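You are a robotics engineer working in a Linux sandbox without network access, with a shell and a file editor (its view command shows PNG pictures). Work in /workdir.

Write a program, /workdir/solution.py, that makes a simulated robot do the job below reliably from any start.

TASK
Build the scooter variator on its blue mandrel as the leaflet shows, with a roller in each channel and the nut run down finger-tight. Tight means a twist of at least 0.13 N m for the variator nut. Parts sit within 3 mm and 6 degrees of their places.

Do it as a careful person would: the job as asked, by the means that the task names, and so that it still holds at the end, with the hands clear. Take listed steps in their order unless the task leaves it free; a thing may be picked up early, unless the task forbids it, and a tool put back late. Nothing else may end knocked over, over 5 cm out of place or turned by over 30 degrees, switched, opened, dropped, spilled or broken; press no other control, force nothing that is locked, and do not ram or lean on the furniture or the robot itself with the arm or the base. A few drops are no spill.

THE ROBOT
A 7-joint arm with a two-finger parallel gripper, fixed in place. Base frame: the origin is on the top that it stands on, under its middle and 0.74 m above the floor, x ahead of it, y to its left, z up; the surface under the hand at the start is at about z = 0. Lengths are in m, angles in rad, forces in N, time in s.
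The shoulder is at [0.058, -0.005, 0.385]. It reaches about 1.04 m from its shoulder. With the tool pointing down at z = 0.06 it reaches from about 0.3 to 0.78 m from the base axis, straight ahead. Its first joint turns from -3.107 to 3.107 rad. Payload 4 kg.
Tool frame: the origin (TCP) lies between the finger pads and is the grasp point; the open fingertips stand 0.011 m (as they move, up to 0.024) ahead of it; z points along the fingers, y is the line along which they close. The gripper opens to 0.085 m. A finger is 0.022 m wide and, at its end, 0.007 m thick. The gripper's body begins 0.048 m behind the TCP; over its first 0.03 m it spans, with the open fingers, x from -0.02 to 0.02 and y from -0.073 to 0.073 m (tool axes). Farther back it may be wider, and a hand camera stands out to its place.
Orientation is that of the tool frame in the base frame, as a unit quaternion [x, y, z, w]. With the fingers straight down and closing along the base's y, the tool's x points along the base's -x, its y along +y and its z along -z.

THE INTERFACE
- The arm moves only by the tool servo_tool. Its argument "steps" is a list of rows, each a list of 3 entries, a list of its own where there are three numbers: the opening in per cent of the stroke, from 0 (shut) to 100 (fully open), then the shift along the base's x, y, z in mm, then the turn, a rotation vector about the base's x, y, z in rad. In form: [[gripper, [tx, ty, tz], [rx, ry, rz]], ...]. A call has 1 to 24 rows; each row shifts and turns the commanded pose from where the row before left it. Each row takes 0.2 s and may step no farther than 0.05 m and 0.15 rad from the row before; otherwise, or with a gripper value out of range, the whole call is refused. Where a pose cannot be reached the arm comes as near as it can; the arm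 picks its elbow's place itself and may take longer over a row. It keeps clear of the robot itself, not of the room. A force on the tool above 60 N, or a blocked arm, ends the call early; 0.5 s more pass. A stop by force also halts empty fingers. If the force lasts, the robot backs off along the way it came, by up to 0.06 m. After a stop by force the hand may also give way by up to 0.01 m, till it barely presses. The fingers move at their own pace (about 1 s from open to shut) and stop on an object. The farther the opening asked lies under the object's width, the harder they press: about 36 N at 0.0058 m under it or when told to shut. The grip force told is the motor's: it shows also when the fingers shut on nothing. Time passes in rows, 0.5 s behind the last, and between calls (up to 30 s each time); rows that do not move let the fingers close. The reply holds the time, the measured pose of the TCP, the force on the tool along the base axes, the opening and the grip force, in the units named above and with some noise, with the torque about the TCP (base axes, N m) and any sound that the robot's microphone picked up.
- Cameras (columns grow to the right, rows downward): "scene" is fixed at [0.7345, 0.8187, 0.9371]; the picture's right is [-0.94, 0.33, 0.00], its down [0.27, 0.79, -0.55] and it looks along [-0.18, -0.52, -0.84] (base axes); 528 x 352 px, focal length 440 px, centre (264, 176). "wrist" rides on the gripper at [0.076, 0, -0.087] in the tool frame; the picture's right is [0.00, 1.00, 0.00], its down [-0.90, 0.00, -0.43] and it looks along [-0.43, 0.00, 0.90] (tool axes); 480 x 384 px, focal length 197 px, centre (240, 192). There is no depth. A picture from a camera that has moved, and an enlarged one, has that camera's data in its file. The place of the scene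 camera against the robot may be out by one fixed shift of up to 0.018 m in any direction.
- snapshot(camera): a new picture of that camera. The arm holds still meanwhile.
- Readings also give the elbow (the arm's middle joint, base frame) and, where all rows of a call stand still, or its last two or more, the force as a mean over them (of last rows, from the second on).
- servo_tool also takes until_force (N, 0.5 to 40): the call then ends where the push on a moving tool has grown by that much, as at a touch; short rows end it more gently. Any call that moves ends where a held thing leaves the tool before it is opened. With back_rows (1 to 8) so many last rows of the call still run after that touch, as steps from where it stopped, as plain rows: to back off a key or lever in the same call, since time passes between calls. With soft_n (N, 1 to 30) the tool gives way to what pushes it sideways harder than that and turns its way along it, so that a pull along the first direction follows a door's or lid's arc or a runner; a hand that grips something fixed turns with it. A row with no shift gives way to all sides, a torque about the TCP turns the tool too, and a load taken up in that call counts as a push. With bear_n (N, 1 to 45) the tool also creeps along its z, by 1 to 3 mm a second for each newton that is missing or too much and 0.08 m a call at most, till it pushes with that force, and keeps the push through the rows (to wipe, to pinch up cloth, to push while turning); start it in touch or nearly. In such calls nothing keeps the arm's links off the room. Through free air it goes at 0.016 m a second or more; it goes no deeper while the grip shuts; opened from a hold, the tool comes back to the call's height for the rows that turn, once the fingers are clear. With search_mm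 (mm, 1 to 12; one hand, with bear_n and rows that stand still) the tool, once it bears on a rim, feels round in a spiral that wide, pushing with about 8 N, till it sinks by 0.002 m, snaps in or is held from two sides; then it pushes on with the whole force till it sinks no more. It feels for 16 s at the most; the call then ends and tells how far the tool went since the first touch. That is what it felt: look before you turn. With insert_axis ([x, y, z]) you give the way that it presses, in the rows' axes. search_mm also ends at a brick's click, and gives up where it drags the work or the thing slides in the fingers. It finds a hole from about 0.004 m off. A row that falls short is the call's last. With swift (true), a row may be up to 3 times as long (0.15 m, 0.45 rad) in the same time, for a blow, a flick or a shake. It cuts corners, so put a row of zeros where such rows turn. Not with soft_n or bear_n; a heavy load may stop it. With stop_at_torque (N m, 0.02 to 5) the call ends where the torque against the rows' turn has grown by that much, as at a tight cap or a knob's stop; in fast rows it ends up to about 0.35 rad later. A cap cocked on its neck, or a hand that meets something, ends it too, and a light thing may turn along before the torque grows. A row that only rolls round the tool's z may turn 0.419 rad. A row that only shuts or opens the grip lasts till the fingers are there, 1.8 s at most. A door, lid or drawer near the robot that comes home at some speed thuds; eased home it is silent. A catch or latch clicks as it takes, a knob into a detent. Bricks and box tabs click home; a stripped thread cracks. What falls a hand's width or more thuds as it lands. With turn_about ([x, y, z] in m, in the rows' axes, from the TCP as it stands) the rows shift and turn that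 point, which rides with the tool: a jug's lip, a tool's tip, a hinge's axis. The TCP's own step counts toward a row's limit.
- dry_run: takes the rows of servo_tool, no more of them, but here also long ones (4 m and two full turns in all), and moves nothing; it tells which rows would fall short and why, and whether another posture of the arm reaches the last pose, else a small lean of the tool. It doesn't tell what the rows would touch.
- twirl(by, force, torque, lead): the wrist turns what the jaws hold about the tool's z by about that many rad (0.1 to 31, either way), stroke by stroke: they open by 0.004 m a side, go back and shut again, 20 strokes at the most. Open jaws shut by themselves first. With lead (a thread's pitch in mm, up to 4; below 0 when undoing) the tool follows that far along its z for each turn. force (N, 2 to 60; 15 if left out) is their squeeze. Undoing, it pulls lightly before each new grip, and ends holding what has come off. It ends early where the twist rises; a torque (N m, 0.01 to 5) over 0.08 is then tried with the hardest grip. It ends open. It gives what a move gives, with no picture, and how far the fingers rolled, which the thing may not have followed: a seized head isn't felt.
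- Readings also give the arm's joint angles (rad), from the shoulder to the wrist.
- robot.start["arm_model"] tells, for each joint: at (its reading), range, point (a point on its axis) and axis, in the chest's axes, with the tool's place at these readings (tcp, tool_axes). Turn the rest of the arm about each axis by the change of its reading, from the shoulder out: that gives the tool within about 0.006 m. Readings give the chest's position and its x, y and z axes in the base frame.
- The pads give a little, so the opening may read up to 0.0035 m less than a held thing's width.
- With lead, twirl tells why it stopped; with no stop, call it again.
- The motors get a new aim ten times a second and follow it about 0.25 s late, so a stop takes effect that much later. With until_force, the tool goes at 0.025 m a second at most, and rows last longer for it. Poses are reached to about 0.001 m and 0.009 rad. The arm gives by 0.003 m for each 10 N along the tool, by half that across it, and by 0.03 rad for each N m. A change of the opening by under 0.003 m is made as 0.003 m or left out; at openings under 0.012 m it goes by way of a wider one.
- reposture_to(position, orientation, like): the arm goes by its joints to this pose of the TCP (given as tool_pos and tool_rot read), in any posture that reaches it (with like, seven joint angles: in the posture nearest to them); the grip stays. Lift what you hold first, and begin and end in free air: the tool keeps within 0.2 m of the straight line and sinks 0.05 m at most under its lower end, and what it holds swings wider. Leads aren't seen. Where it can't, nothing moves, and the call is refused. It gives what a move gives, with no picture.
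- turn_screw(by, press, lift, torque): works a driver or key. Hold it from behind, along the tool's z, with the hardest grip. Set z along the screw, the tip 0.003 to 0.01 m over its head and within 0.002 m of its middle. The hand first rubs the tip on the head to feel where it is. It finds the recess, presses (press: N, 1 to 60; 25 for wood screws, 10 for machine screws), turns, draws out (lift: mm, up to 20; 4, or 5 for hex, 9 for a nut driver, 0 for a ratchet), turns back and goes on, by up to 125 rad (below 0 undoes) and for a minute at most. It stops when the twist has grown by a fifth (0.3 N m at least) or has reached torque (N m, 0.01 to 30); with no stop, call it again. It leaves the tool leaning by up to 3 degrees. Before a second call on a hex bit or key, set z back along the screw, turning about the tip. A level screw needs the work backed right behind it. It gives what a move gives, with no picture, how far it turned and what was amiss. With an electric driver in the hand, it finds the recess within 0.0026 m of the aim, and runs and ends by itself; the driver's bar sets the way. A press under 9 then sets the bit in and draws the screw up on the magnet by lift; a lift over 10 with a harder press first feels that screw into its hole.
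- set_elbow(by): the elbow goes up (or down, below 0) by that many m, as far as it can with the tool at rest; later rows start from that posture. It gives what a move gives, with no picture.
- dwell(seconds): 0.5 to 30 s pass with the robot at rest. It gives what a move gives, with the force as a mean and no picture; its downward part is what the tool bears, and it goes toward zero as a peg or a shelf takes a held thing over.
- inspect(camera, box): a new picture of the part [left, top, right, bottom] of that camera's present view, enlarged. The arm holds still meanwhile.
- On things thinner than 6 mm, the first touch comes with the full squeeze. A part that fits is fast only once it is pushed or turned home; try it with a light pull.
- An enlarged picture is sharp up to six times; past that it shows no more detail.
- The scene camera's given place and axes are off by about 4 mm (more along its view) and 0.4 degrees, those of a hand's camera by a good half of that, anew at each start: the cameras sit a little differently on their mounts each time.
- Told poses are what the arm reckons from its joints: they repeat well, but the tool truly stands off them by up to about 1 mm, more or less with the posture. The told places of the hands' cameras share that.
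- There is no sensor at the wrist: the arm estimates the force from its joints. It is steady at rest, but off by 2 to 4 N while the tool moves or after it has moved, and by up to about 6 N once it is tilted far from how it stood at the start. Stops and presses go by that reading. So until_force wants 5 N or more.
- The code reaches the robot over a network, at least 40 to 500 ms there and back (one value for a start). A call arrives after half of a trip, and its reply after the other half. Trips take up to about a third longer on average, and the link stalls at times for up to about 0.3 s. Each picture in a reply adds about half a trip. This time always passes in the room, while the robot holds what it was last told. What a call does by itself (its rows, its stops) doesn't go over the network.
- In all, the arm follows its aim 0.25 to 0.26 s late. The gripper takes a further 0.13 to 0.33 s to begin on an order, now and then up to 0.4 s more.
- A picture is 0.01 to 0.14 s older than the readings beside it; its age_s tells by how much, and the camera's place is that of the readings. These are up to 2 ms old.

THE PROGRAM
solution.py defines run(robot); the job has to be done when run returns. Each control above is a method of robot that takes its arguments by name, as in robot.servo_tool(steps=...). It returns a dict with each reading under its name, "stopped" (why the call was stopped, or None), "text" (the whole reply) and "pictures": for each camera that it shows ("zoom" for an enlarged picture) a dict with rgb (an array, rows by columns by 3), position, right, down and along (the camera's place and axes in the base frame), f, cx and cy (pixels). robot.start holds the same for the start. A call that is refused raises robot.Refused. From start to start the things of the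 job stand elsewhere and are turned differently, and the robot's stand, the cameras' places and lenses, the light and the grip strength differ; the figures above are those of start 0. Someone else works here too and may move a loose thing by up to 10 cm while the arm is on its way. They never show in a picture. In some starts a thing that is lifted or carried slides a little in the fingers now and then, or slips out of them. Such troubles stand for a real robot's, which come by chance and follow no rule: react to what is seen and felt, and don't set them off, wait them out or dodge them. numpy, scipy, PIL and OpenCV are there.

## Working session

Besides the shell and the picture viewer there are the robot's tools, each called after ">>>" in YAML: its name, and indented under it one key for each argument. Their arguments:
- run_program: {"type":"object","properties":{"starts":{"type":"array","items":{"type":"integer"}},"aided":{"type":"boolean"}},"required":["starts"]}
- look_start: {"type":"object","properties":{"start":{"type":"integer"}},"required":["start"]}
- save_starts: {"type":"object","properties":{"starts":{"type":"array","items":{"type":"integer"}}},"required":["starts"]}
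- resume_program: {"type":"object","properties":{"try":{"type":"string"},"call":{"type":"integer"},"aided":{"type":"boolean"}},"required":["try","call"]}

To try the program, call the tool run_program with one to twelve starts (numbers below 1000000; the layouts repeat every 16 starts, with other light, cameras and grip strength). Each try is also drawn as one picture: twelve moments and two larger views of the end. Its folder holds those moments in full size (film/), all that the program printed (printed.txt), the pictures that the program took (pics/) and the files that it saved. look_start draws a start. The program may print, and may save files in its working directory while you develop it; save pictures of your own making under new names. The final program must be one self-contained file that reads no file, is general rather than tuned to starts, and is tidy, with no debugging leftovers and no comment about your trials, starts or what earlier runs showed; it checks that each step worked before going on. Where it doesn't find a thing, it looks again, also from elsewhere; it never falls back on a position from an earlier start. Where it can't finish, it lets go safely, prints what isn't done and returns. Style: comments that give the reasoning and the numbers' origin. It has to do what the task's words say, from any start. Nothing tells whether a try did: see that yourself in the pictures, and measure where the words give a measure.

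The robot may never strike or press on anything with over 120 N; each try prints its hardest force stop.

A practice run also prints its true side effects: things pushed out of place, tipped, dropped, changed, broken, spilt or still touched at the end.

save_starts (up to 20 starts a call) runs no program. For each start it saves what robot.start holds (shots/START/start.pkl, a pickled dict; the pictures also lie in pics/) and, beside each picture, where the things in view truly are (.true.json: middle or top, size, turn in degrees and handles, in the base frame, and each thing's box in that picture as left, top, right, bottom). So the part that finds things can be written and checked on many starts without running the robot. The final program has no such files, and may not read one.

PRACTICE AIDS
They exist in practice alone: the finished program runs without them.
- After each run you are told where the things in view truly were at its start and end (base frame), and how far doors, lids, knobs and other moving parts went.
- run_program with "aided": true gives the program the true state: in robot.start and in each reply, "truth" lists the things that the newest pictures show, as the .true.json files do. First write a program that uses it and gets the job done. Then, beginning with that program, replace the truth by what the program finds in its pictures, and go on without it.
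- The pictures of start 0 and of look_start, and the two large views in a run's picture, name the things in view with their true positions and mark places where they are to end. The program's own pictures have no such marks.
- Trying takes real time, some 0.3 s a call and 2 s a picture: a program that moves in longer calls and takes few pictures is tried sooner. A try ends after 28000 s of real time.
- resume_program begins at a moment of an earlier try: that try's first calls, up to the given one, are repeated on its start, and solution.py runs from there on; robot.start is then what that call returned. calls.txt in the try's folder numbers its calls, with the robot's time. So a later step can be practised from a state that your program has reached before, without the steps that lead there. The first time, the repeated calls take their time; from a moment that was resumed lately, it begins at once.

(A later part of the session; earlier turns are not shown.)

```bash
cd /workdir && cat src/50_bench.py src/60_grips.py
```

```text
# ---------------------------------------------------------------------------------------------
# The bench: what lies where, and where there is room for the hand
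# ---------------------------------------------------------------------------------------------

# How a part looks from above: the radius of the largest circle in its patch of colour (mm), its
# chroma less the bench's, its log lightness less the bench's, and the patch's height (mm).
LOOKS = {DOG: (21.6, -0.20, 0.26, -0.21, 8), FINNED: (58.1, -0.21, 0.24, 0.40, 10),
         SHIM: (14.7, 0.12, -0.28, 0.27, 15), BOSS: (13.2, -0.19, 0.20, 0.25, 25),
         SLIDING: (60.2, -0.20, 0.24, 0.07, 23), ROLLER: (10.5, -0.05, -0.55, 0.34, 11),
         RAMP: (41.0, -0.05, -0.32, 0.31, 5), GUIDE: (7.5, 0.50, 0.16, 0.13, 11),
         COLLAR: (12.6, -0.55, 0.54, 0.08, 10), WASHER: (14.6, -0.21, 0.20, 0.55, 15),
         NUT: (11.7, -0.04, -0.31, 0.07, 8)}
HUES = {SHIM: "yellow", ROLLER: "yellow", RAMP: "yellow", NUT: "yellow", GUIDE: "red", COLLAR: "blue"}
BENCH_CHROMA = np.array([0.22, -0.21])   # the brown top in neutral light; measured anew in a run
WALL = 0.34                              # the leaflets' stands are about 0.3 m high


def misfit(part, features):
    """How unlike the part a patch is, in squared spreads."""
    expected = np.array(LOOKS[part][:4])
    return float((((features - expected) / [1.2 + 0.05 * expected[0], 0.09, 0.1, 0.2]) ** 2).sum())


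def drum(centre, radius, height):
    """Points round an upright cylinder that stands on the bench."""
    return np.array([[*(centre + radius * heading(k * np.pi / 8))[:2], z]
                     for k in range(16) for z in (0, height)])


class Sighting:
    """A patch of colour on the bench that may be a part, averaged over the pictures that show it."""

    def __init__(self, p, features, weight):
        self.p, self.features, self.weight = p, features, weight
        self.alone = 1.0        # the share of bare bench round it
        self.setbacks = 0

    @property
    def kind(self):
        return min(LOOKS, key=lambda part: misfit(part, self.features))

    @property
    def height(self):
        return self.kind.height + (0.014 if self.kind in (SHIM, WASHER) else 0.005)

    def merge(self, other):
        self.weight += other.weight
        self.alone = max(self.alone, other.alone)
        self.p = self.p + (other.p - self.p) * other.weight / self.weight
        self.features = self.features + (other.features - self.features) * other.weight / self.weight


class Bench:
    """Sightings of loose things, and a height map of everything else."""

    ORIGIN, CELL, CELLS = np.array([-0.7, -0.8]), 0.004, 480
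    LEVELS = np.r_[0, 0.008, 0.017, np.arange(0.03, 0.155, 0.015), 0.2, 0.25, 0.3, WALL]

    def __init__(self):
        self.chroma = BENCH_CHROMA
        self.sightings = []
        self.heights = self.gaps = None

    def learn_colour(self, pictures, radii):
        """Closes in on the commonest chroma near the one known so far."""
        chroma = np.vstack([picture.chroma[::4, ::4].reshape(-1, 2) for picture in pictures])
        for radius in radii:
            near = chroma[np.linalg.norm(chroma - self.chroma, axis=1) < radius]
            self.chroma = np.median(near, 0) if len(near) else self.chroma

    def bare(self, picture, coolest, also=False):
        """The pixels that show the bench, with its shadows and wooden racks. coolest bounds the
        shift toward grey: sheen and shadows reach 0.14, the wall in shade begins at 0.08."""
        red, blue = np.moveaxis(cv2.GaussianBlur(picture.chroma, (0, 0), 0.8) - self.chroma, 2, 0)
        labels = ndimage.label(((np.hypot(red, blue) < 0.17) & (blue - red < coolest * 1.41)) | also)[0]
        # Small brown patches are drawings on the leaflets.
        return (labels > 0) & (np.bincount(labels.ravel())[labels] > 3000)

    @staticmethod
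    def hues(colour):
        """Masks of the parts' colours, from the chroma less the bench's."""
        red, blue = colour[..., 0], colour[..., 1]
        cool = (blue - red) / 1.41
        return {"blue": (cool > 0.5) & (blue > 0.25), "red": (red > 0.25) & (blue > -0.1),
                "yellow": (blue < -0.19) & (red > -0.3),
                "grey": (cool > 0.13) & (cool < 0.5) & (blue > 0.45 * cool)}

    def hue_share(self, picture, fit, others):
        """How much of the fitted part's outline is filled with the part's hue."""
        edges = visible_edges(picture, fit.part, fit.pose, others)[0]
        if len(edges) < 10:
            return 0.0
        mask = self.hues(picture.chroma - self.chroma)[HUES.get(fit.part, "grey")]
        return mask[picture.silhouette([fit.pose.apply(edges)])].mean()

    def sight(self, picture, known=()):
        """Brings the sightings up to date. known are bodies that aren't loose parts."""
        cell, cells, z = 0.0015, 600, 0.012
        origin = picture.camera.p[:2] - cell * cells / 2
        hand = [picture.tool.apply(box_corners(*box)) for box in hand_boxes(picture.width)[:8]]
        layers = np.dstack([picture.chroma - self.chroma, np.log(picture.smooth.mean(2) + 4),
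                            ~picture.silhouette([*hand, *known]), picture.smooth.max(2) > 245,
                            self.bare(picture, 0.12)])
        grid = picture.on_grid(layers, origin, cell, cells, z)
        framed, shown, glare = grid[..., 2] > 1.4, grid[..., 3] > 0.99, grid[..., 4] > 0.5
        bare, hues = grid[..., 5] > 0.5, self.hues(grid)
        rows, columns = np.indices(bare.shape)

        def surroundings(centre, radius):
            u, v = np.round(centre).astype(int)
            reach = int(1.4 * radius + 12)
            window = np.s_[max(v - reach, 0):max(v + reach, 0), max(u - reach, 0):max(u + reach, 0)]
            return window, np.hypot(columns[window] - u, rows[window] - v)

        for old in self.sightings[:]:
            radius = old.features[0] * MM / cell
            at = picture.on_plane(picture.project(old.p), z)[:2]
            window, distance = surroundings((at - origin) / cell, radius)
            inside = distance < radius
            if inside.sum() > 2.5 * radius ** 2:
                # Glare can bleach metal to the bench's hue, but leaves it the lighter.
                light = grid[window][..., 2]
                empty = (bare & shown)[window] & (light < np.median(light) + 0.25)
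                if empty[inside].mean() > 0.85:
                    self.sightings.remove(old)
        taken = []
        for mask in hues.values():
            for centre, radius in inscribed_circles(mask & shown, cell):
                window, distance = surroundings(centre, radius)
                inside = (distance < radius - 0.5) & mask[window]
                # The ramp plate's rim lies 13 mm outside the circle between its notches.
                large = radius * cell > 0.03
                rim = radius + (9 if large and mask is hues["yellow"] else 1)
                ring = (np.abs(distance - rim - 5) < 2) & shown[window]
                bench, other = ring & bare[window], ring & (mask | hues["grey"])[window]
                # A part has bare bench round it, unlike a leaflet's corner or its drawings.
                if (inside.sum() < 5 or not framed[window][distance < radius + 2].all()
                        or bench.sum() < max(0.35 * ring.sum(), 20, (2 - large) * other.sum())
                        or any(np.linalg.norm(centre - c) < r + 0.5 * radius for c, r in taken)):
                    continue
                features = np.r_[radius * cell / MM, np.median(grid[window][inside][:, :3], 0)]
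                features[3] -= np.median(grid[window][bench][:, 2])
                new = Sighting(np.r_[origin + centre * cell, z], features, 0.0)
                if misfit(new.kind, features) < 16:
                    taken.append((centre, radius))
                    new.p = picture.on_plane(picture.project(new.p), LOOKS[new.kind][4] * MM)
                    way = picture.camera.p - new.p
                    # Near and steep views without glare count most.
                    new.weight = (way[2] / (way @ way)) ** 4 * (1.1 - glare[window][inside].mean())
                    new.alone = bench.sum() / ring.sum()
                    self.add(new)

    def add(self, new):
        for old in self.sightings:
            if (flat_distance(old.p, new.p) < 0.008 + 0.4 * new.features[0] * MM
                    and np.linalg.norm(old.features[1:3] - new.features[1:3]) < 0.3):
                return old.merge(new)
        self.sightings.append(new)

    def forget(self, point, radius):
        self.sightings = [old for old in self.sightings if flat_distance(old.p, point) > radius]

    def candidates(self, part, near):
        """The sightings that may be this part, likeliest first. near is where it is expected."""
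        def doubt(sighting):
            own = misfit(part, sighting.features)
            return (2 * own - misfit(sighting.kind, sighting.features) + 10 * (1 - sighting.alone)
                    + 2 * sighting.setbacks + (flat_distance(sighting.p, near) / 0.2) ** 2)

        return sorted((s for s in self.sightings if misfit(part, s.features) < 16), key=doubt)

    def chart(self, pictures, known):
        """Wherever a picture shows bare bench, the line of sight is free. So each cell is as high
        as the lowest level that such a line crosses, and a cell that none crosses is a wall."""
        grid = self.ORIGIN, self.CELL, self.CELLS
        heights = np.full((self.CELLS, self.CELLS, 2), WALL)
        votes = np.zeros((3, self.CELLS, self.CELLS))
        loose = [drum(s.p, s.kind.radius + 0.005, s.height) for s in self.sightings
                 if s.alone > 0.85]
        for picture in pictures:
            colour = cv2.GaussianBlur(picture.chroma, (0, 0), 0.8) - self.chroma
            accounted = picture.silhouette([*known, *loose])
            free = [ndimage.binary_erosion(self.bare(picture, coolest, accounted), border_value=1)
                    for coolest in (0.07, 0.14)]
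            for level in self.LEVELS[self.LEVELS < 0.16]:
                crossed = picture.on_grid(np.dstack(free), *grid, level) > 0.9
                heights[crossed] = np.minimum(heights[crossed], level)
            # Racks are nearly the bench's colour, and what lies on them can be seen past.
            wood = (colour[..., 1] < -0.07) & (colour[..., 0] < 0.06) & ~accounted
            for vote, mask, level in zip(votes, (wood | True, wood, ~free[1]), (0.01, 0.005, 0.014)):
                vote += picture.on_grid(mask, *grid, level)
        # Shadows are as cool as the wall in shade, but they only make low bumps on the map.
        strict, lenient = np.moveaxis(heights, 2, 0)
        labels = ndimage.label(strict > 0.01)[0]
        heights = np.where(np.isin(labels, labels[strict > 0.07]), strict, lenient)
        for vote, height in zip(votes[1:], self.LEVELS[1:]):
            heights = np.maximum(heights, height * (vote > 0.6 * votes[0] + 0.1))
        self.set_heights(heights)

    def set_heights(self, heights):
        # Most walls are leaflets, which lean back by 20 degrees, or just the bench's edge.
        leaning = np.maximum(self.spacing(heights > 0.02) / np.tan(20 * DEG), 0.017)
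        self.heights = heights
        self.gaps = [np.array([self.spacing(chart <= level) for level in self.LEVELS])
                     for chart in (heights, np.minimum(heights, leaning))]

    def claim(self, fit):
        """Takes a part off the map, where it stands if it was overlooked in the first sweep."""
        rows, columns = np.indices(self.heights.shape) * self.CELL
        x, y = fit.middle[:2] - self.ORIGIN
        outside = np.hypot(columns - x, rows - y) - fit.part.radius
        if fit.share > 0.8 and (self.heights[outside < 0] > 0.01).mean() > 0.5:
            self.set_heights(self.heights * (outside > 0.008))

    def spacing(self, mask):
        """For each cell, the distance to the nearest one outside the mask."""
        steps = cv2.distanceTransform(mask.astype(np.uint8), cv2.DIST_L2, 5)
        return np.clip((steps - 0.5) * self.CELL, 0, 1)

    def gap(self, points, leaning=False):
        """The least level distance from the points to anything on the map."""
        column, row = np.clip(np.round((points[:, :2] - self.ORIGIN) / self.CELL).astype(int),
                              0, self.CELLS - 1).T
        level = np.maximum(np.searchsorted(self.LEVELS, points[:, 2]) - 1, 0)
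        return float(self.gaps[leaning][level, row, column].min())


def inscribed_circles(mask, cell):
    """Centres and radii (in cells) of the locally largest circles in the mask, largest first.
    They tell touching things apart. Bores, up to 800 mm^2, are filled in first."""
    holes = ndimage.label(~mask)[0]
    filled = mask | (np.bincount(holes.ravel())[holes] * cell ** 2 < 8e-4)
    depth = cv2.distanceTransform(filled.astype(np.uint8), cv2.DIST_L2, 5)
    smooth = cv2.GaussianBlur(depth, (0, 0), 1.5)
    peaks = (smooth >= cv2.dilate(smooth, np.ones((5, 5)))) & (depth * cell > 0.005)
    peaks &= depth * cell < 0.07
    return [(np.array([u, v]), float(depth[v, u]))
            for v, u in sorted(np.argwhere(peaks), key=lambda at: -smooth[tuple(at)])]


# ---------------------------------------------------------------------------------------------
# How the parts lie and how they are held
# ---------------------------------------------------------------------------------------------

ON_SIDE = turn([0, np.pi / 2, 0])
UPSIDE_DOWN = turn([np.pi, 0, 0])
REST_HEIGHT = 0.014

# How high over a part's underside the fingers end, best first (mm): as deep as the part and its
# seat allow, so that it can slide a little and still be held. The large parts are wider than
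# the jaws and are held by their hubs; shim and washer stand out over their rails.
FINGER_FLOORS = {DOG: (1, 4), FINNED: (21.2,), SHIM: (-6.5, -3), BOSS: (12,), SLIDING: (22.4,),
                 ROLLER: (1.5, 5), RAMP: (7.5,), GUIDE: (9,), COLLAR: (2, 5), WASHER: (-6.5, -3),
                 NUT: (4,)}
GRIP_WIDTHS = {DOG: 45.4, FINNED: 30.2, SHIM: 30.2, BOSS: 24, SLIDING: 36.2, ROLLER: 20,
               RAMP: 30.2, GUIDE: 18, COLLAR: 26, WASHER: 28.2, NUT: 22}


def stances(part):
    """The ways in which the part can lie, the usual one first."""
    on_flange = turn([0, 103 * DEG, 0])
    attitudes = {ROLLER: [ON_SIDE, np.eye(3)], BOSS: [np.eye(3), ON_SIDE],
                 COLLAR: [np.eye(3), ON_SIDE],
                 NUT: [np.eye(3), UPSIDE_DOWN, on_flange, on_flange @ turn(30 * DEG * UP)],
                 GUIDE: [np.eye(3), UPSIDE_DOWN, ON_SIDE, ON_SIDE.T, turn([np.pi / 2, 0, 0]),
                         turn([-np.pi / 2, 0, 0])]}
    poses = [part.stance(R) for R in attitudes.get(part, [np.eye(3)])]
    return [upright(REST_HEIGHT * UP), *poses] if part in (SHIM, WASHER) else poses


def righted(part, pose):
    """Rings and the dog are the same either way up: the description whose z points upward."""
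    if part in (DOG, SHIM, BOSS, COLLAR, WASHER, ROLLER) and pose.R[2, 2] < 0:
        return pose @ Pose(2 * part.middle, UPSIDE_DOWN)
    return pose


def quarter_turns(part, pose):
    """How many quarter turns the part lacks to lie as it is built in."""
    turns = int(round(righted(part, pose).lean / (np.pi / 2)))
    return 1 - turns if part is ROLLER else turns


def closing_lines(part, pose):
    """The level directions along which the jaws can close on the part, each with its width."""
    width = 2 * part.radius if part is NUT and pose.lean > 1 else GRIP_WIDTHS[part] * MM
    if part is GUIDE:
        lines = [(pose.R[:, 1], width), (pose.R[:, 0], 0.014)]
    elif abs(pose.R[2, 2]) > 0.7:
        lines = [(heading(pose.yaw + angle), width)
                 for angle in np.arange(0, np.pi - 0.01, part.period if part in (DOG, NUT) else 15 * DEG)]
    else:
        lines = [(np.cross(UP, pose.R[:, 2]), width)]
        lines += [(pose.R[:, 2], part.height)] if part is ROLLER else []
    return [(bearing(line), width) for line, width in lines if abs(line[2]) < 0.5]


def fingertips_at(point, yaw, tilt, width):
    """The tool pose that has the middle of the fingertips at the point."""
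    R = tool_axes(yaw, tilt)
    return Pose(point - tip_z(width) * R[:, 2], R)


def pinch(fit, yaw, tilt, width, floor, reach=np.inf):
    """The tool pose whose pads end at height floor and cover the part's middle. Tilted pads touch
    it near their lowest corner; their other corner goes at most reach beyond the middle."""
    sine, cosine = abs(np.sin(tilt)), np.cos(tilt)
    inset = min(PAD_HALF_WIDTH * cosine, 0.0013 * cosine / max(sine, 1e-6))
    ahead = min(2 * PAD_HALF_WIDTH * cosine - inset, reach) - PAD_HALF_WIDTH * cosine
    tips = fit.middle + np.sign(tilt) * ahead * heading(yaw)
    return fingertips_at(np.array([*tips[:2], floor + PAD_HALF_WIDTH * sine]), yaw, tilt, width)


class Grip:
    """A way to take a part: the tool's pose, the part's width there, and the turn about the
    closing line that is to follow before it is set down again (None if it is built in as held).
    A part that is taken askew turns between the jaws, down to its least width."""

    def __init__(self, tool, width, cost, turn_over=None, least=None):
        self.tool, self.width, self.cost, self.turn_over = tool, width, cost, turn_over
        self.opening, self.way_out, self.least = width + 0.012, None, least or width


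def grips(fit):
    """All grips on the part where it lies, with a cost for being less sure than the best."""
    part, pose = fit.part, righted(fit.part, fit.pose)
    outline = pose.apply(part.corners)
    bottom, lacking = outline[:, 2].min(), quarter_turns(part, pose)
    tilts, lines = np.arange(-40, 61, 5) * DEG, closing_lines(part, pose)
    for (line, width), side, tilt in itertools.product(lines, (1, -1), tilts):
        yaw = line + side * np.pi / 2
        proper = np.isclose(width, part.height if part is ROLLER else GRIP_WIDTHS[part] * MM)
        if lacking == 0 and proper and part is ROLLER:
            # Its middle lies on the tool's axis, so that any tilt will do for the channel.
            for cost, depth in enumerate((0.004, 0.0015)):
                tips = fit.middle + depth * tool_axes(yaw, tilt)[:, 2]
                yield Grip(fingertips_at(tips, yaw, tilt, width), width, 0.4 * cost)
        elif lacking == 0 and proper:
            for cost, floor in enumerate(FINGER_FLOORS[part]):
                tool = pinch(fit, yaw, tilt, width, max(bottom + floor * MM, 0.0004))
                yield Grip(tool, width, 0.4 * cost)
        elif lacking and not -29 * DEG < tilt < 44 * DEG:
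            # A quarter turn later the camera has to be clear of the bench, too.
            # The side that the fingers point to comes to lie below.
            ahead = np.sign(tilt) * heading(yaw)
            if quarter_turns(part, pose.turned(np.cross(UP, ahead) * np.pi / 2, fit.middle)) < lacking:
                reach = ((outline - fit.middle) @ ahead).max() - 0.002
                tool = pinch(fit, yaw, tilt, width, bottom + 0.002, reach)
                yield Grip(tool, width, 0.0, -np.sign(tilt) * np.pi / 2)
    if part not in (ROLLER, GUIDE, NUT, COLLAR, BOSS, DOG):
        return
    # Out of a tight spot, a small part can be taken in any way and set down where there is room.
    least = min(width for _, width in lines)
    for yaw in lines[0][0] + np.arange(0, 360, 15) * DEG:
        width = np.ptp(outline @ heading(yaw + np.pi / 2))
        askew = min(abs(wrap(yaw + np.pi / 2 - line, np.pi)) for line, _ in lines)
        for tilt, floor, (cost, reach) in itertools.product(tilts, (0.001, 0.004), enumerate((0.011, 0.006))):
            tool = pinch(fit, yaw, tilt, width, bottom + floor, reach)
            yield Grip(tool, width, askew + cost + 100 * floor, 0.0, least)
```

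```bash
cd /workdir && cat src/70_job.py
```

```text
# ---------------------------------------------------------------------------------------------
# Getting about, looking, taking and putting down
# ---------------------------------------------------------------------------------------------

TRAVEL_HEIGHTS = (0.23, 0.31, 0.4)   # of the TCP: over the shaft, or if need be over a leaflet
HOVER = 0.045            # the last look at a part is taken from so far over the grip
TOUCH = 7.0              # N; the force estimate wanders by up to 4 N in a move
DETOUR = 4.0             # the cost of setting a part down and taking it anew
SURE = 0.5               # the share of its edges that a part has to show
ON_BENCH = (0.01, 0.01, 0.0004, 0.004, 0.004, 0.3)      # spreads of a fit: x, y, z and turns
IN_HAND = (0.003, 0.003, 0.002, 0.05, 0.05, 0.05)


class Hand:
    """The arm and its camera, with what is known of the bench."""

    def __init__(self, robot):
        self.arm = Arm(robot)
        self.eye, self.bench = Eye(self.arm), Bench()
        self.mandrel = None
        self.built = []          # (part, pose) of all that sits on the mandrel
        self.held = None         # a Fit in the tool frame
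        self.grip = None
        self.balked = []         # tool poses of grips that came to nothing
        self.left_at = None      # where the part that is wanted was last let go of or lost

    def pose_of(self, part):
        return next((pose for other, pose in self.built if other is part), None)

    def outward(self, point):
        """The level direction from the shaft to a point at or under the rim of what is built
        on it; None for any other point."""
        near = self.pose_of(FINNED) and flat_distance(point, self.mandrel.p) < FINNED.radius + 0.024
        return heading(bearing(point - self.mandrel.p)) if near else None

    def fixed(self):
        return [(MANDREL, self.mandrel), *self.built] if self.mandrel else []

    def bodies(self):
        """The mandrel and what is built on it, as convex bodies with 3 mm to spare."""
        if not self.mandrel:
            return []
        plate = self.mandrel.apply(box_corners((-0.064, -0.047, 0), (0.064, 0.047, 0.012)))
        stack = [pose.apply(drum(np.zeros(3), part.radius + 0.003, part.height))
                 for part, pose in self.built]
        return [plate, drum(self.mandrel.p, 0.011, 0.15), *stack]

    def obstacles(self, spare=None):
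        """What the hand has to clear on its way down to the bench, but for the part spared."""
        things = [(MANDREL, self.mandrel)] if self.mandrel else []
        under = spare and self.outward(spare.middle) is not None
        things += [(cylinder(part.radius, pose.p[2] + part.height, pose.p[2] if under else -0.1),
                    upright(pose.p * [1, 1, 0]))
                   for part, pose in self.built if part not in (ROLLER, GUIDE)]
        for sighting in self.bench.sightings:
            if not spare or flat_distance(sighting.p, spare.middle) > spare.part.radius + 0.004:
                radius = sighting.kind.radius + (0.002 if sighting.kind is ROLLER else 0)
                things.append((cylinder(radius, sighting.height), upright(sighting.p * [1, 1, 0])))
        return things

    def crowding(self, tool, width, things):
        """0 where the hand has ample room, more where it has less, infinite where it would touch."""
        points = tool.apply(hand_points(width))
        if points[:, 2].min() < 0 or self.arm.posture(tool) is None:
            return np.inf
        gap, cost = 1.0, 0.0
        if self.bench.gaps:
            gap = self.bench.gap(points) - 0.002
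            if gap <= 0:
                gap, cost = self.bench.gap(points, leaning=True) - 0.002, 3.0
        for part, pose in things:
            near = points[points[:, 2] < pose.p[2] + part.height + 0.012]
            if gap > 0 and len(near) and flat_distance(tool.p, pose.p) < 0.4:
                gap = min(gap, part.distance(pose.local(near)).min() - 0.0005)
        return cost + 2 * max(1 - gap / 0.012, 0) ** 2 if gap > 0 else np.inf

    def awkwardness(self, tool):
        """A small cost for postures far from the plain one."""
        yaw, tilt = tool_angles(tool.R)
        return 0.3 * (wrap(yaw - self.arm.polar(tool.p)[1]) / np.pi) ** 2

    def within_reach(self, tool):
        above = self.arm.overhead(tool, TRAVEL_HEIGHTS[0])
        return bool(above) and self.arm.posture(tool) is not None and self.arm.reaches(tool)

    def aloft(self, tool):
        """Whether the hand and what it holds are over the shaft and clear of the leaflets."""
        points = tool.apply(hand_points(self.arm.width))
        if self.held:
            points = np.vstack([points, (tool @ self.held.pose).apply(self.held.part.corners)])
        return (points[:, 2].min() > MANDREL.height + 0.015
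                and (not self.bench.gaps or self.bench.gap(points, leaning=True) > 0.01))

    def travel(self, goal):
        """Straight up, across by the joints and straight down to the goal."""
        above = None
        for height in TRAVEL_HEIGHTS:
            above = self.arm.overhead(goal, height) or above
            if not above:
                raise Setback("the place is out of reach")
            self.rise(height)
            if all(map(self.aloft, self.arm.way_to(self.arm.posture(above)))):
                break
        self.arrive(self.arm.swing(above), above)
        if np.linalg.norm(above.p - goal.p) > 0.001:
            self.go(goal)

    def rise(self, height, step=0.03):
        tool = self.arm.aim
        if tool.p[2] < height - 0.005:
            self.go(self.arm.overhead(tool, height) or tool.shifted(UP * (height - tool.p[2])),
                    step=step)

    def go(self, goal, step=0.03):
        self.arrive(self.arm.move(goal, step=step), goal)

    def arrive(self, stopped, goal):
        log('  go t', self.arm.reading['time'], 'miss', (self.arm.tool.p - goal.p) / MM, Rotation.from_matrix((self.arm.tool.inverse() @ goal).R).magnitude() / DEG, 'j', self.arm.joints, 'z', goal.p[2], stopped or '')  # dbg
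        if self.held and not self.holding():
            raise Setback("it slipped out")
        if stopped:
            raise Setback(stopped)

    def lower(self, goal, force=TOUCH):
        """Moves gently toward the goal till something is touched. Returns the height left."""
        stopped = self.arm.move(goal, step=0.005, until_force=force)  # dbg
        log('  lower', (stopped or '')[:60], 'miss', (self.arm.tool.p - goal.p) / MM, self.arm.reading['ft_force'])  # dbg
        #: self.arm.move(goal, step=0.005, until_force=force)
        self.arrive(None, goal)
        return self.arm.tool.p[2] - goal.p[2]

    def holding(self):
        """The pads give by up to 3.5 mm; empty jaws go on shutting."""
        return self.arm.width > self.grip.width - 0.004

    def view(self, point, slant, distance, side=0.0):
        """Brings the camera to see the point from that distance, about so far from the vertical,
        and if it can from that side (0 is the robot's)."""
        azimuth, things = self.arm.polar(point)[1], self.obstacles()
        options = []
        for swing, tilt, off in itertools.product(range(-135, 136, 45), range(-25, 46, 10), (0, 14, 28)):
            R = tool_axes(azimuth + swing * DEG, tilt * DEG)
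            angle = (tilt + off) * DEG - CAMERA_DIP
            along = np.sin(angle) * heading(azimuth + swing * DEG) - np.cos(angle) * UP
            wanted = np.sin(slant) * heading(azimuth + side) - np.cos(slant) * UP
            cost = 5 * np.linalg.norm(along - wanted) + abs(swing) / 200 + abs(tilt - 10) / 100 + off / 100
            options.append((cost, Pose(point - distance * along - R @ CAMERA_AT, R)))
        for _, tool in sorted(options, key=lambda option: option[0]):
            if self.crowding(tool, self.arm.width, things) < 0.01 and self.within_reach(tool):
                return self.travel(tool)
        raise Setback("there is no room to look at it")

    def glance(self):
        picture = self.eye.wide()
        self.bench.sight(picture, self.bodies())
        return picture

    def sweep(self, azimuth, spread, twist=0.0):
        """Takes overlapping pictures from 0.52 m up, in three arcs about the robot."""
        pictures = []
        for ring, (radius, tilt, step) in enumerate(((0.33, 0, 32), (0.47, 11, 22), (0.61, 24, 17))):
            count = int(spread * (1 - 0.2 * ring) / (step * DEG) + 0.5)
            for k in range(-count, count + 1)[::1 - 2 * (ring % 2)]:
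                at = azimuth + k * step * DEG + twist / 3
                R = tool_axes(at + twist, tilt * DEG)
                tool = Pose(self.arm.at_polar(radius, at, 0.52) - R @ CAMERA_AT, R)
                if self.within_reach(tool):
                    with suppress(Setback):      # a picture from short of the aim will do as well
                        self.travel(tool)
                    pictures.append(self.glance())
        return pictures

    def look_round_mandrel(self):
        """What lies close to the stack is hidden by it from most sides."""
        for side in (0, 1.3, 2.6, -2.6, -1.3):
            with suppress(Setback):
                self.view(self.mandrel.p + 0.03 * UP, 25 * DEG, 0.36, side)
                self.glance()

    def measure(self, picture, part, near):
        """Fits the part, lying in any of its ways, within 16 mm of a point."""
        fits = [Fit(part, upright(near))]
        for rank, stance in enumerate(stances(part)):
            seen_at = picture.on_plane(picture.project(near), stance.apply(part.middle)[2])
            start = stance.shifted(seen_at * [1, 1, 0])
            if MANDREL.distance(self.mandrel.local([*seen_at[:2], 0.004])[None]) < 0:
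                start = start.shifted(PLATE_TOP * UP)
            guesses = spun(part, start, None if abs(stance.R[2, 2]) > 0.7 else part.period or np.pi)
            for guess in search(picture, part, guesses, 0.016, self.fixed()):
                fit = refine([picture], part, guess, ON_BENCH, self.fixed())
                fit.worth -= 0.1 * abs(fit.worth) * (rank > 0)
                fits.append(fit)
        return best_fit(fits)

    def examine(self, part, sighting, side):
        """Looks closely at a sighting. Returns the part's fit and the picture if that is it."""
        slant, outward = 15 * DEG, self.outward(sighting.p)
        if outward is not None:
            slant, side = 30 * DEG, bearing(-outward) - self.arm.polar(sighting.p)[1] + wrap(side) / 4
        self.view(sighting.p, slant, 0.33, side)
        self.glance()
        if sighting not in self.bench.sightings:
            return None
        picture = self.eye.close(sighting.p, part.radius + 0.03)
        fit = self.measure(picture, part, sighting.p)
        rivals = [self.measure(picture, other, sighting.p) for other in LOOKS if other is not part
                  and misfit(other, sighting.features) < misfit(part, sighting.features) + 8]
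        dbg('find', picture, fit, self.fixed(), fit.worth / part.spacing / len(part.points), [(r.part.name, round(float(r.share), 2)) for r in rivals])  # dbg
        # A few edges that peep out from behind the stack prove nothing.
        enough = fit.worth > 0.06 * part.spacing * len(part.points)
        # The other kits, which have like parts, begin about 0.4 m from the mandrel.
        sure = fit.share > np.interp(flat_distance(fit.middle, self.mandrel.p), [0.3, 0.5], [0.58, 0.78])
        if enough and sure and best_fit([fit, *rivals]) is fit:
            log('  hue', self.bench.hue_share(picture, fit, self.fixed()))  # dbg
            return (fit, picture) if self.bench.hue_share(picture, fit, self.fixed()) > 0.3 else None
        return None

    def find(self, part):
        """Returns the part's sighting, its fit and the picture that this came from."""
        for round_ in range(4):
            tried, near = [], self.mandrel.p if self.left_at is None else self.left_at
            while len(tried) < 4 + 2 * round_:
                sighting = next((s for s in self.bench.candidates(part, near) if s not in tried), None)
                if not sighting:
                    break
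                tried.append(sighting)
                with suppress(Setback):
                    found = self.examine(part, sighting, 2.0 * (round_ + sighting.setbacks))
                    if found:
                        self.bench.claim(found[0])
                        return sighting, *found
                sighting.setbacks += 1
            self.look_round_mandrel()
            self.sweep(self.arm.polar(self.mandrel.p)[1], (55 + 15 * round_) * DEG, (-1) ** round_ * 0.5)
        raise GiveUp(f"no {part.name} was found")

    def choose_grip(self, fit, things, further):
        """The best grip that has room. further gives the cost of building the part in from a
        grip; where that can't be done, the grip only serves to set the part down elsewhere."""
        outward, rated = self.outward(fit.middle), []
        # From under the stack's rim the way leads out sideways.
        way_out = HOVER * UP if outward is None else 0.04 * outward + 0.03 * UP
        for grip in sorted(grips(fit), key=self.plain_cost):
            cost, grip.way_out = self.plain_cost(grip), way_out
            if len(rated) >= 6 and cost > rated[5][0]:
                break
            if self.crowding(grip.tool, grip.width, things) == np.inf:
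                continue
            way = [grip.tool.shifted(way_out * k / 4) for k in range(1 if outward is None else 5)]
            crowding, grip.opening = min(
                (extra + max(self.crowding(tool, grip.width + play, things) for tool in way),
                 grip.width + play) for play, extra in ((0.012, 0), (0.006, 0.5)))
            if crowding == np.inf:
                continue
            if grip.turn_over is None:
                onward = further(grip)
                if onward == np.inf:
                    grip.turn_over, onward = 0.0, DETOUR
                cost += onward
            rated = sorted([*rated, (cost + crowding, grip)], key=lambda pair: pair[0])
        for cost, grip in rated:
            if self.within_reach(grip.tool):
                log('  grip', 'cost', cost, 'yaw/tilt', wrap(tool_angles(grip.tool.R)[0] - self.arm.polar(grip.tool.p)[1]) / DEG, tool_angles(grip.tool.R)[1] / DEG, 'open', grip.opening, 'turn', grip.turn_over, 'r', self.arm.polar(grip.tool.p)[0])  # dbg
                return grip
            self.balked.append(grip.tool)
        return None

    def plain_cost(self, grip):
        tilt = tool_angles(grip.tool.R)[1]
        cost = grip.cost + self.awkwardness(grip.tool)
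        cost += 3 * sum(flat_distance(tool.p, grip.tool.p) < 0.015
                        and np.linalg.norm(tool.R - grip.tool.R) < 0.4 for tool in self.balked)
        if grip.turn_over:
            return cost + abs(abs(tilt) - 45 * DEG)
        return cost + (tilt / (30 * DEG)) ** 2 + DETOUR * (grip.turn_over is not None)

    def look_closer(self, fit):
        """From just over the part, its size also tells whether it lies on a rack, 5 to 8 mm up."""
        part, fits = fit.part, []
        picture = self.eye.close(fit.middle, part.radius + 0.015)
        for lift, spread in ((0, ON_BENCH), (0.006, (0.01, 0.01, 0.001, 0.1, 0.1, 0.3))):
            guesses = search(picture, part, [fit.pose.shifted(lift * UP)], 0.006, self.fixed(), keep=2)
            fits += [refine([picture], part, guess, spread, self.fixed()) for guess in guesses]
            fits = [new for new in fits if not lift or new in fits[:2] or new.middle[2] > fit.middle[2] + 0.004]
        again = best_fit(fits)
        dbg('hover', picture, again, self.fixed(), again and (again.middle - fit.middle) / MM)  # dbg
        if not again or again.share < 0.6:
            raise Setback("it isn't where it was")
        return again

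    def take(self, fit, grip):
        """Looks again from just over the part, grips it and lifts it."""
        part = fit.part
        self.balked.append(grip.tool)        # till it has worked
        self.arm.set_width(grip.opening)
        self.travel(grip.tool.shifted(grip.way_out))
        again = self.look_closer(fit)
        change = again.pose @ fit.pose.inverse()
        if part.period == 0 and abs(fit.pose.R[2, 2]) > 0.7:
            tool = grip.tool.shifted(again.middle - fit.middle)
        else:
            tool = grip.tool.turned(change.yaw * UP, fit.middle).shifted(again.middle - fit.middle)
        self.go(tool.shifted(0.6 * grip.way_out))
        # The tips advance as they close; 0.7 mm more lets them just brush what lies below.
        if self.lower(tool.shifted(-0.0007 * UP)) > 0.002:
            raise Setback("the fingers met something")
        self.grip = grip
        self.arm.set_width(0.0)
        log('  closed', self.arm.width / MM, 'for', grip.width / MM, self.arm.reading['grip_force'])  # dbg
        if not grip.least - 0.004 < self.arm.width < grip.width + 0.0015:
            raise Setback("the fingers didn't close on it")
        if grip.least < grip.width:
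            grip.width = self.arm.width
        self.balked.pop()
        self.bench.forget(again.middle, part.radius + 0.004)
        pose = self.arm.tool.inverse() @ righted(part, again.pose)
        self.held = Fit(part, pose.shifted([0, -pose.apply(part.middle)[1], 0]))
        lifted = self.arm.aim.shifted(grip.way_out)
        self.go(self.arm.overhead(lifted, 0.0) or lifted, step=0.012)

    def look_in_hand(self):
        """Measures how the part sits between the fingers, where it may have slid or swung."""
        part, tool = self.held.part, self.arm.tool
        expected = tool @ self.held.pose
        middle, across = expected.apply(part.middle), tool.R[:, 1]
        picture = self.eye.close(middle, part.radius + 0.01)
        slid = [expected.shifted(-UP * depth * MM) for depth in range(-4, 15)]
        guesses = [expected, *search(picture, part, slid, 0.0008, self.fixed()),
                   *search(picture, part, [expected], 0.006, self.fixed(), keep=2)]
        fit = None
        for then in (lambda pose: [pose.turned(across * angle * DEG, tool.apply(0.02 * UP))
                                   for angle in range(-18, 19, 3)], partial(spun, part), None):
            fits = [refine([picture], part, guess, IN_HAND, self.fixed()) for guess in guesses]
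            # Whatever else it does, it stays midway between the jaws.
            fit = best_fit([fit for fit in fits if abs((fit.middle - tool.p) @ across) < 0.0014] + [fit] * bool(fit))
            if then:
                guesses = search(picture, part, then(fit.pose if fit else expected), 0.002, self.fixed(), keep=2)
        if not fit or fit.share < 0.35:
            dbg('hand', picture, best_fit(fits), self.fixed(), 'FAILED')  # dbg
            raise Setback("it can't be made out in the fingers")
        # One picture tells distance only by size, good to 0.15 mm of the radius. So along the
        # line of sight, what was known before counts too; the height only if it hasn't slid.
        sight, moved = fit.middle - picture.camera.p, fit.middle - middle
        has_slid = abs(np.cross(unit(sight), moved) @ across) > 0.0012
        pull = sight / np.array([0.0007, 0.0007, 0.005 if has_slid else 0.0003]) ** 2
        pose = fit.pose.shifted(-sight * (pull @ moved) / (pull @ sight + (part.radius / 0.00015) ** 2))
        change = picture.tool.inverse() @ pose
        dbg('hand', picture, fit, self.fixed(), (change.apply(part.middle) - self.held.middle) / MM, Rotation.from_matrix(change.R @ self.held.pose.R.T).as_rotvec() / DEG, 'SLID' * bool(has_slid))  # dbg
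        self.held = Fit(part, change)
        return picture

    def let_go(self):
        self.arm.set_width(self.grip.width + 0.004)
        self.held = None

    def clear_places(self, tilt):
        """Tool poses of that tilt for setting the held part on the bench, the roomiest first."""
        part, held, things, spots = self.held.part, self.held.pose, self.obstacles(), []
        azimuth = self.arm.polar(self.mandrel.p)[1]
        for radius, swing in itertools.product(np.arange(0.32, 0.66, 0.03), np.arange(-0.9, 0.9, 0.06)):
            spot = self.arm.at_polar(radius, azimuth + swing, 0.005)
            room = min(self.bench.gap(spot[None]), flat_distance(spot, self.mandrel.p) - 0.11,
                       *(other.distance(pose.local(spot[None]))[0] for other, pose in things))
            if room > part.radius + 0.01:
                spots.append((min(room - part.radius, 0.06) - 0.05 * abs(radius - 0.5), spot))
        for _, spot in sorted(spots, key=lambda option: -option[0]):
            for swing in (0, np.pi / 2, -np.pi / 2):
                R = tool_axes(self.arm.polar(spot)[1] + swing, tilt)
                # Whichever is lower, the part or the fingertips, comes down on the bench.
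                points = np.vstack([held.apply(part.corners), hand_points(self.grip.width)])
                tool = Pose([*(spot - R @ self.held.middle)[:2], -(points @ R[2]).min()], R)
                if (self.crowding(tool.shifted(0.001 * UP), self.grip.width + 0.005, things) < 1
                        and self.within_reach(tool)):
                    yield tool

    def put_aside(self):
        """Sets the held part down where there is room all round, turned over if its grip says
        so. Failing that, it goes back to where it came from."""
        part, tilt = self.held.part, tool_angles(self.grip.tool.R)[1] + (self.grip.turn_over or 0)
        tool, way_out = next(self.clear_places(tilt), None), HOVER * UP
        if not tool:
            tool, way_out = self.grip.tool, self.grip.way_out
            self.balked.append(tool)
        log('  aside', tool.p, tool_angles(tool.R)[1] / DEG)  # dbg
        self.travel(tool.shifted(way_out))
        self.lower(tool.shifted(-0.002 * UP))
        self.left_at = (self.arm.tool @ self.held.pose).apply(part.middle)
        self.bench.add(Sighting(self.left_at, np.array(LOOKS[part][:4]), 1.0))
        self.let_go()
        self.go(tool.shifted(way_out), step=0.012)
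```

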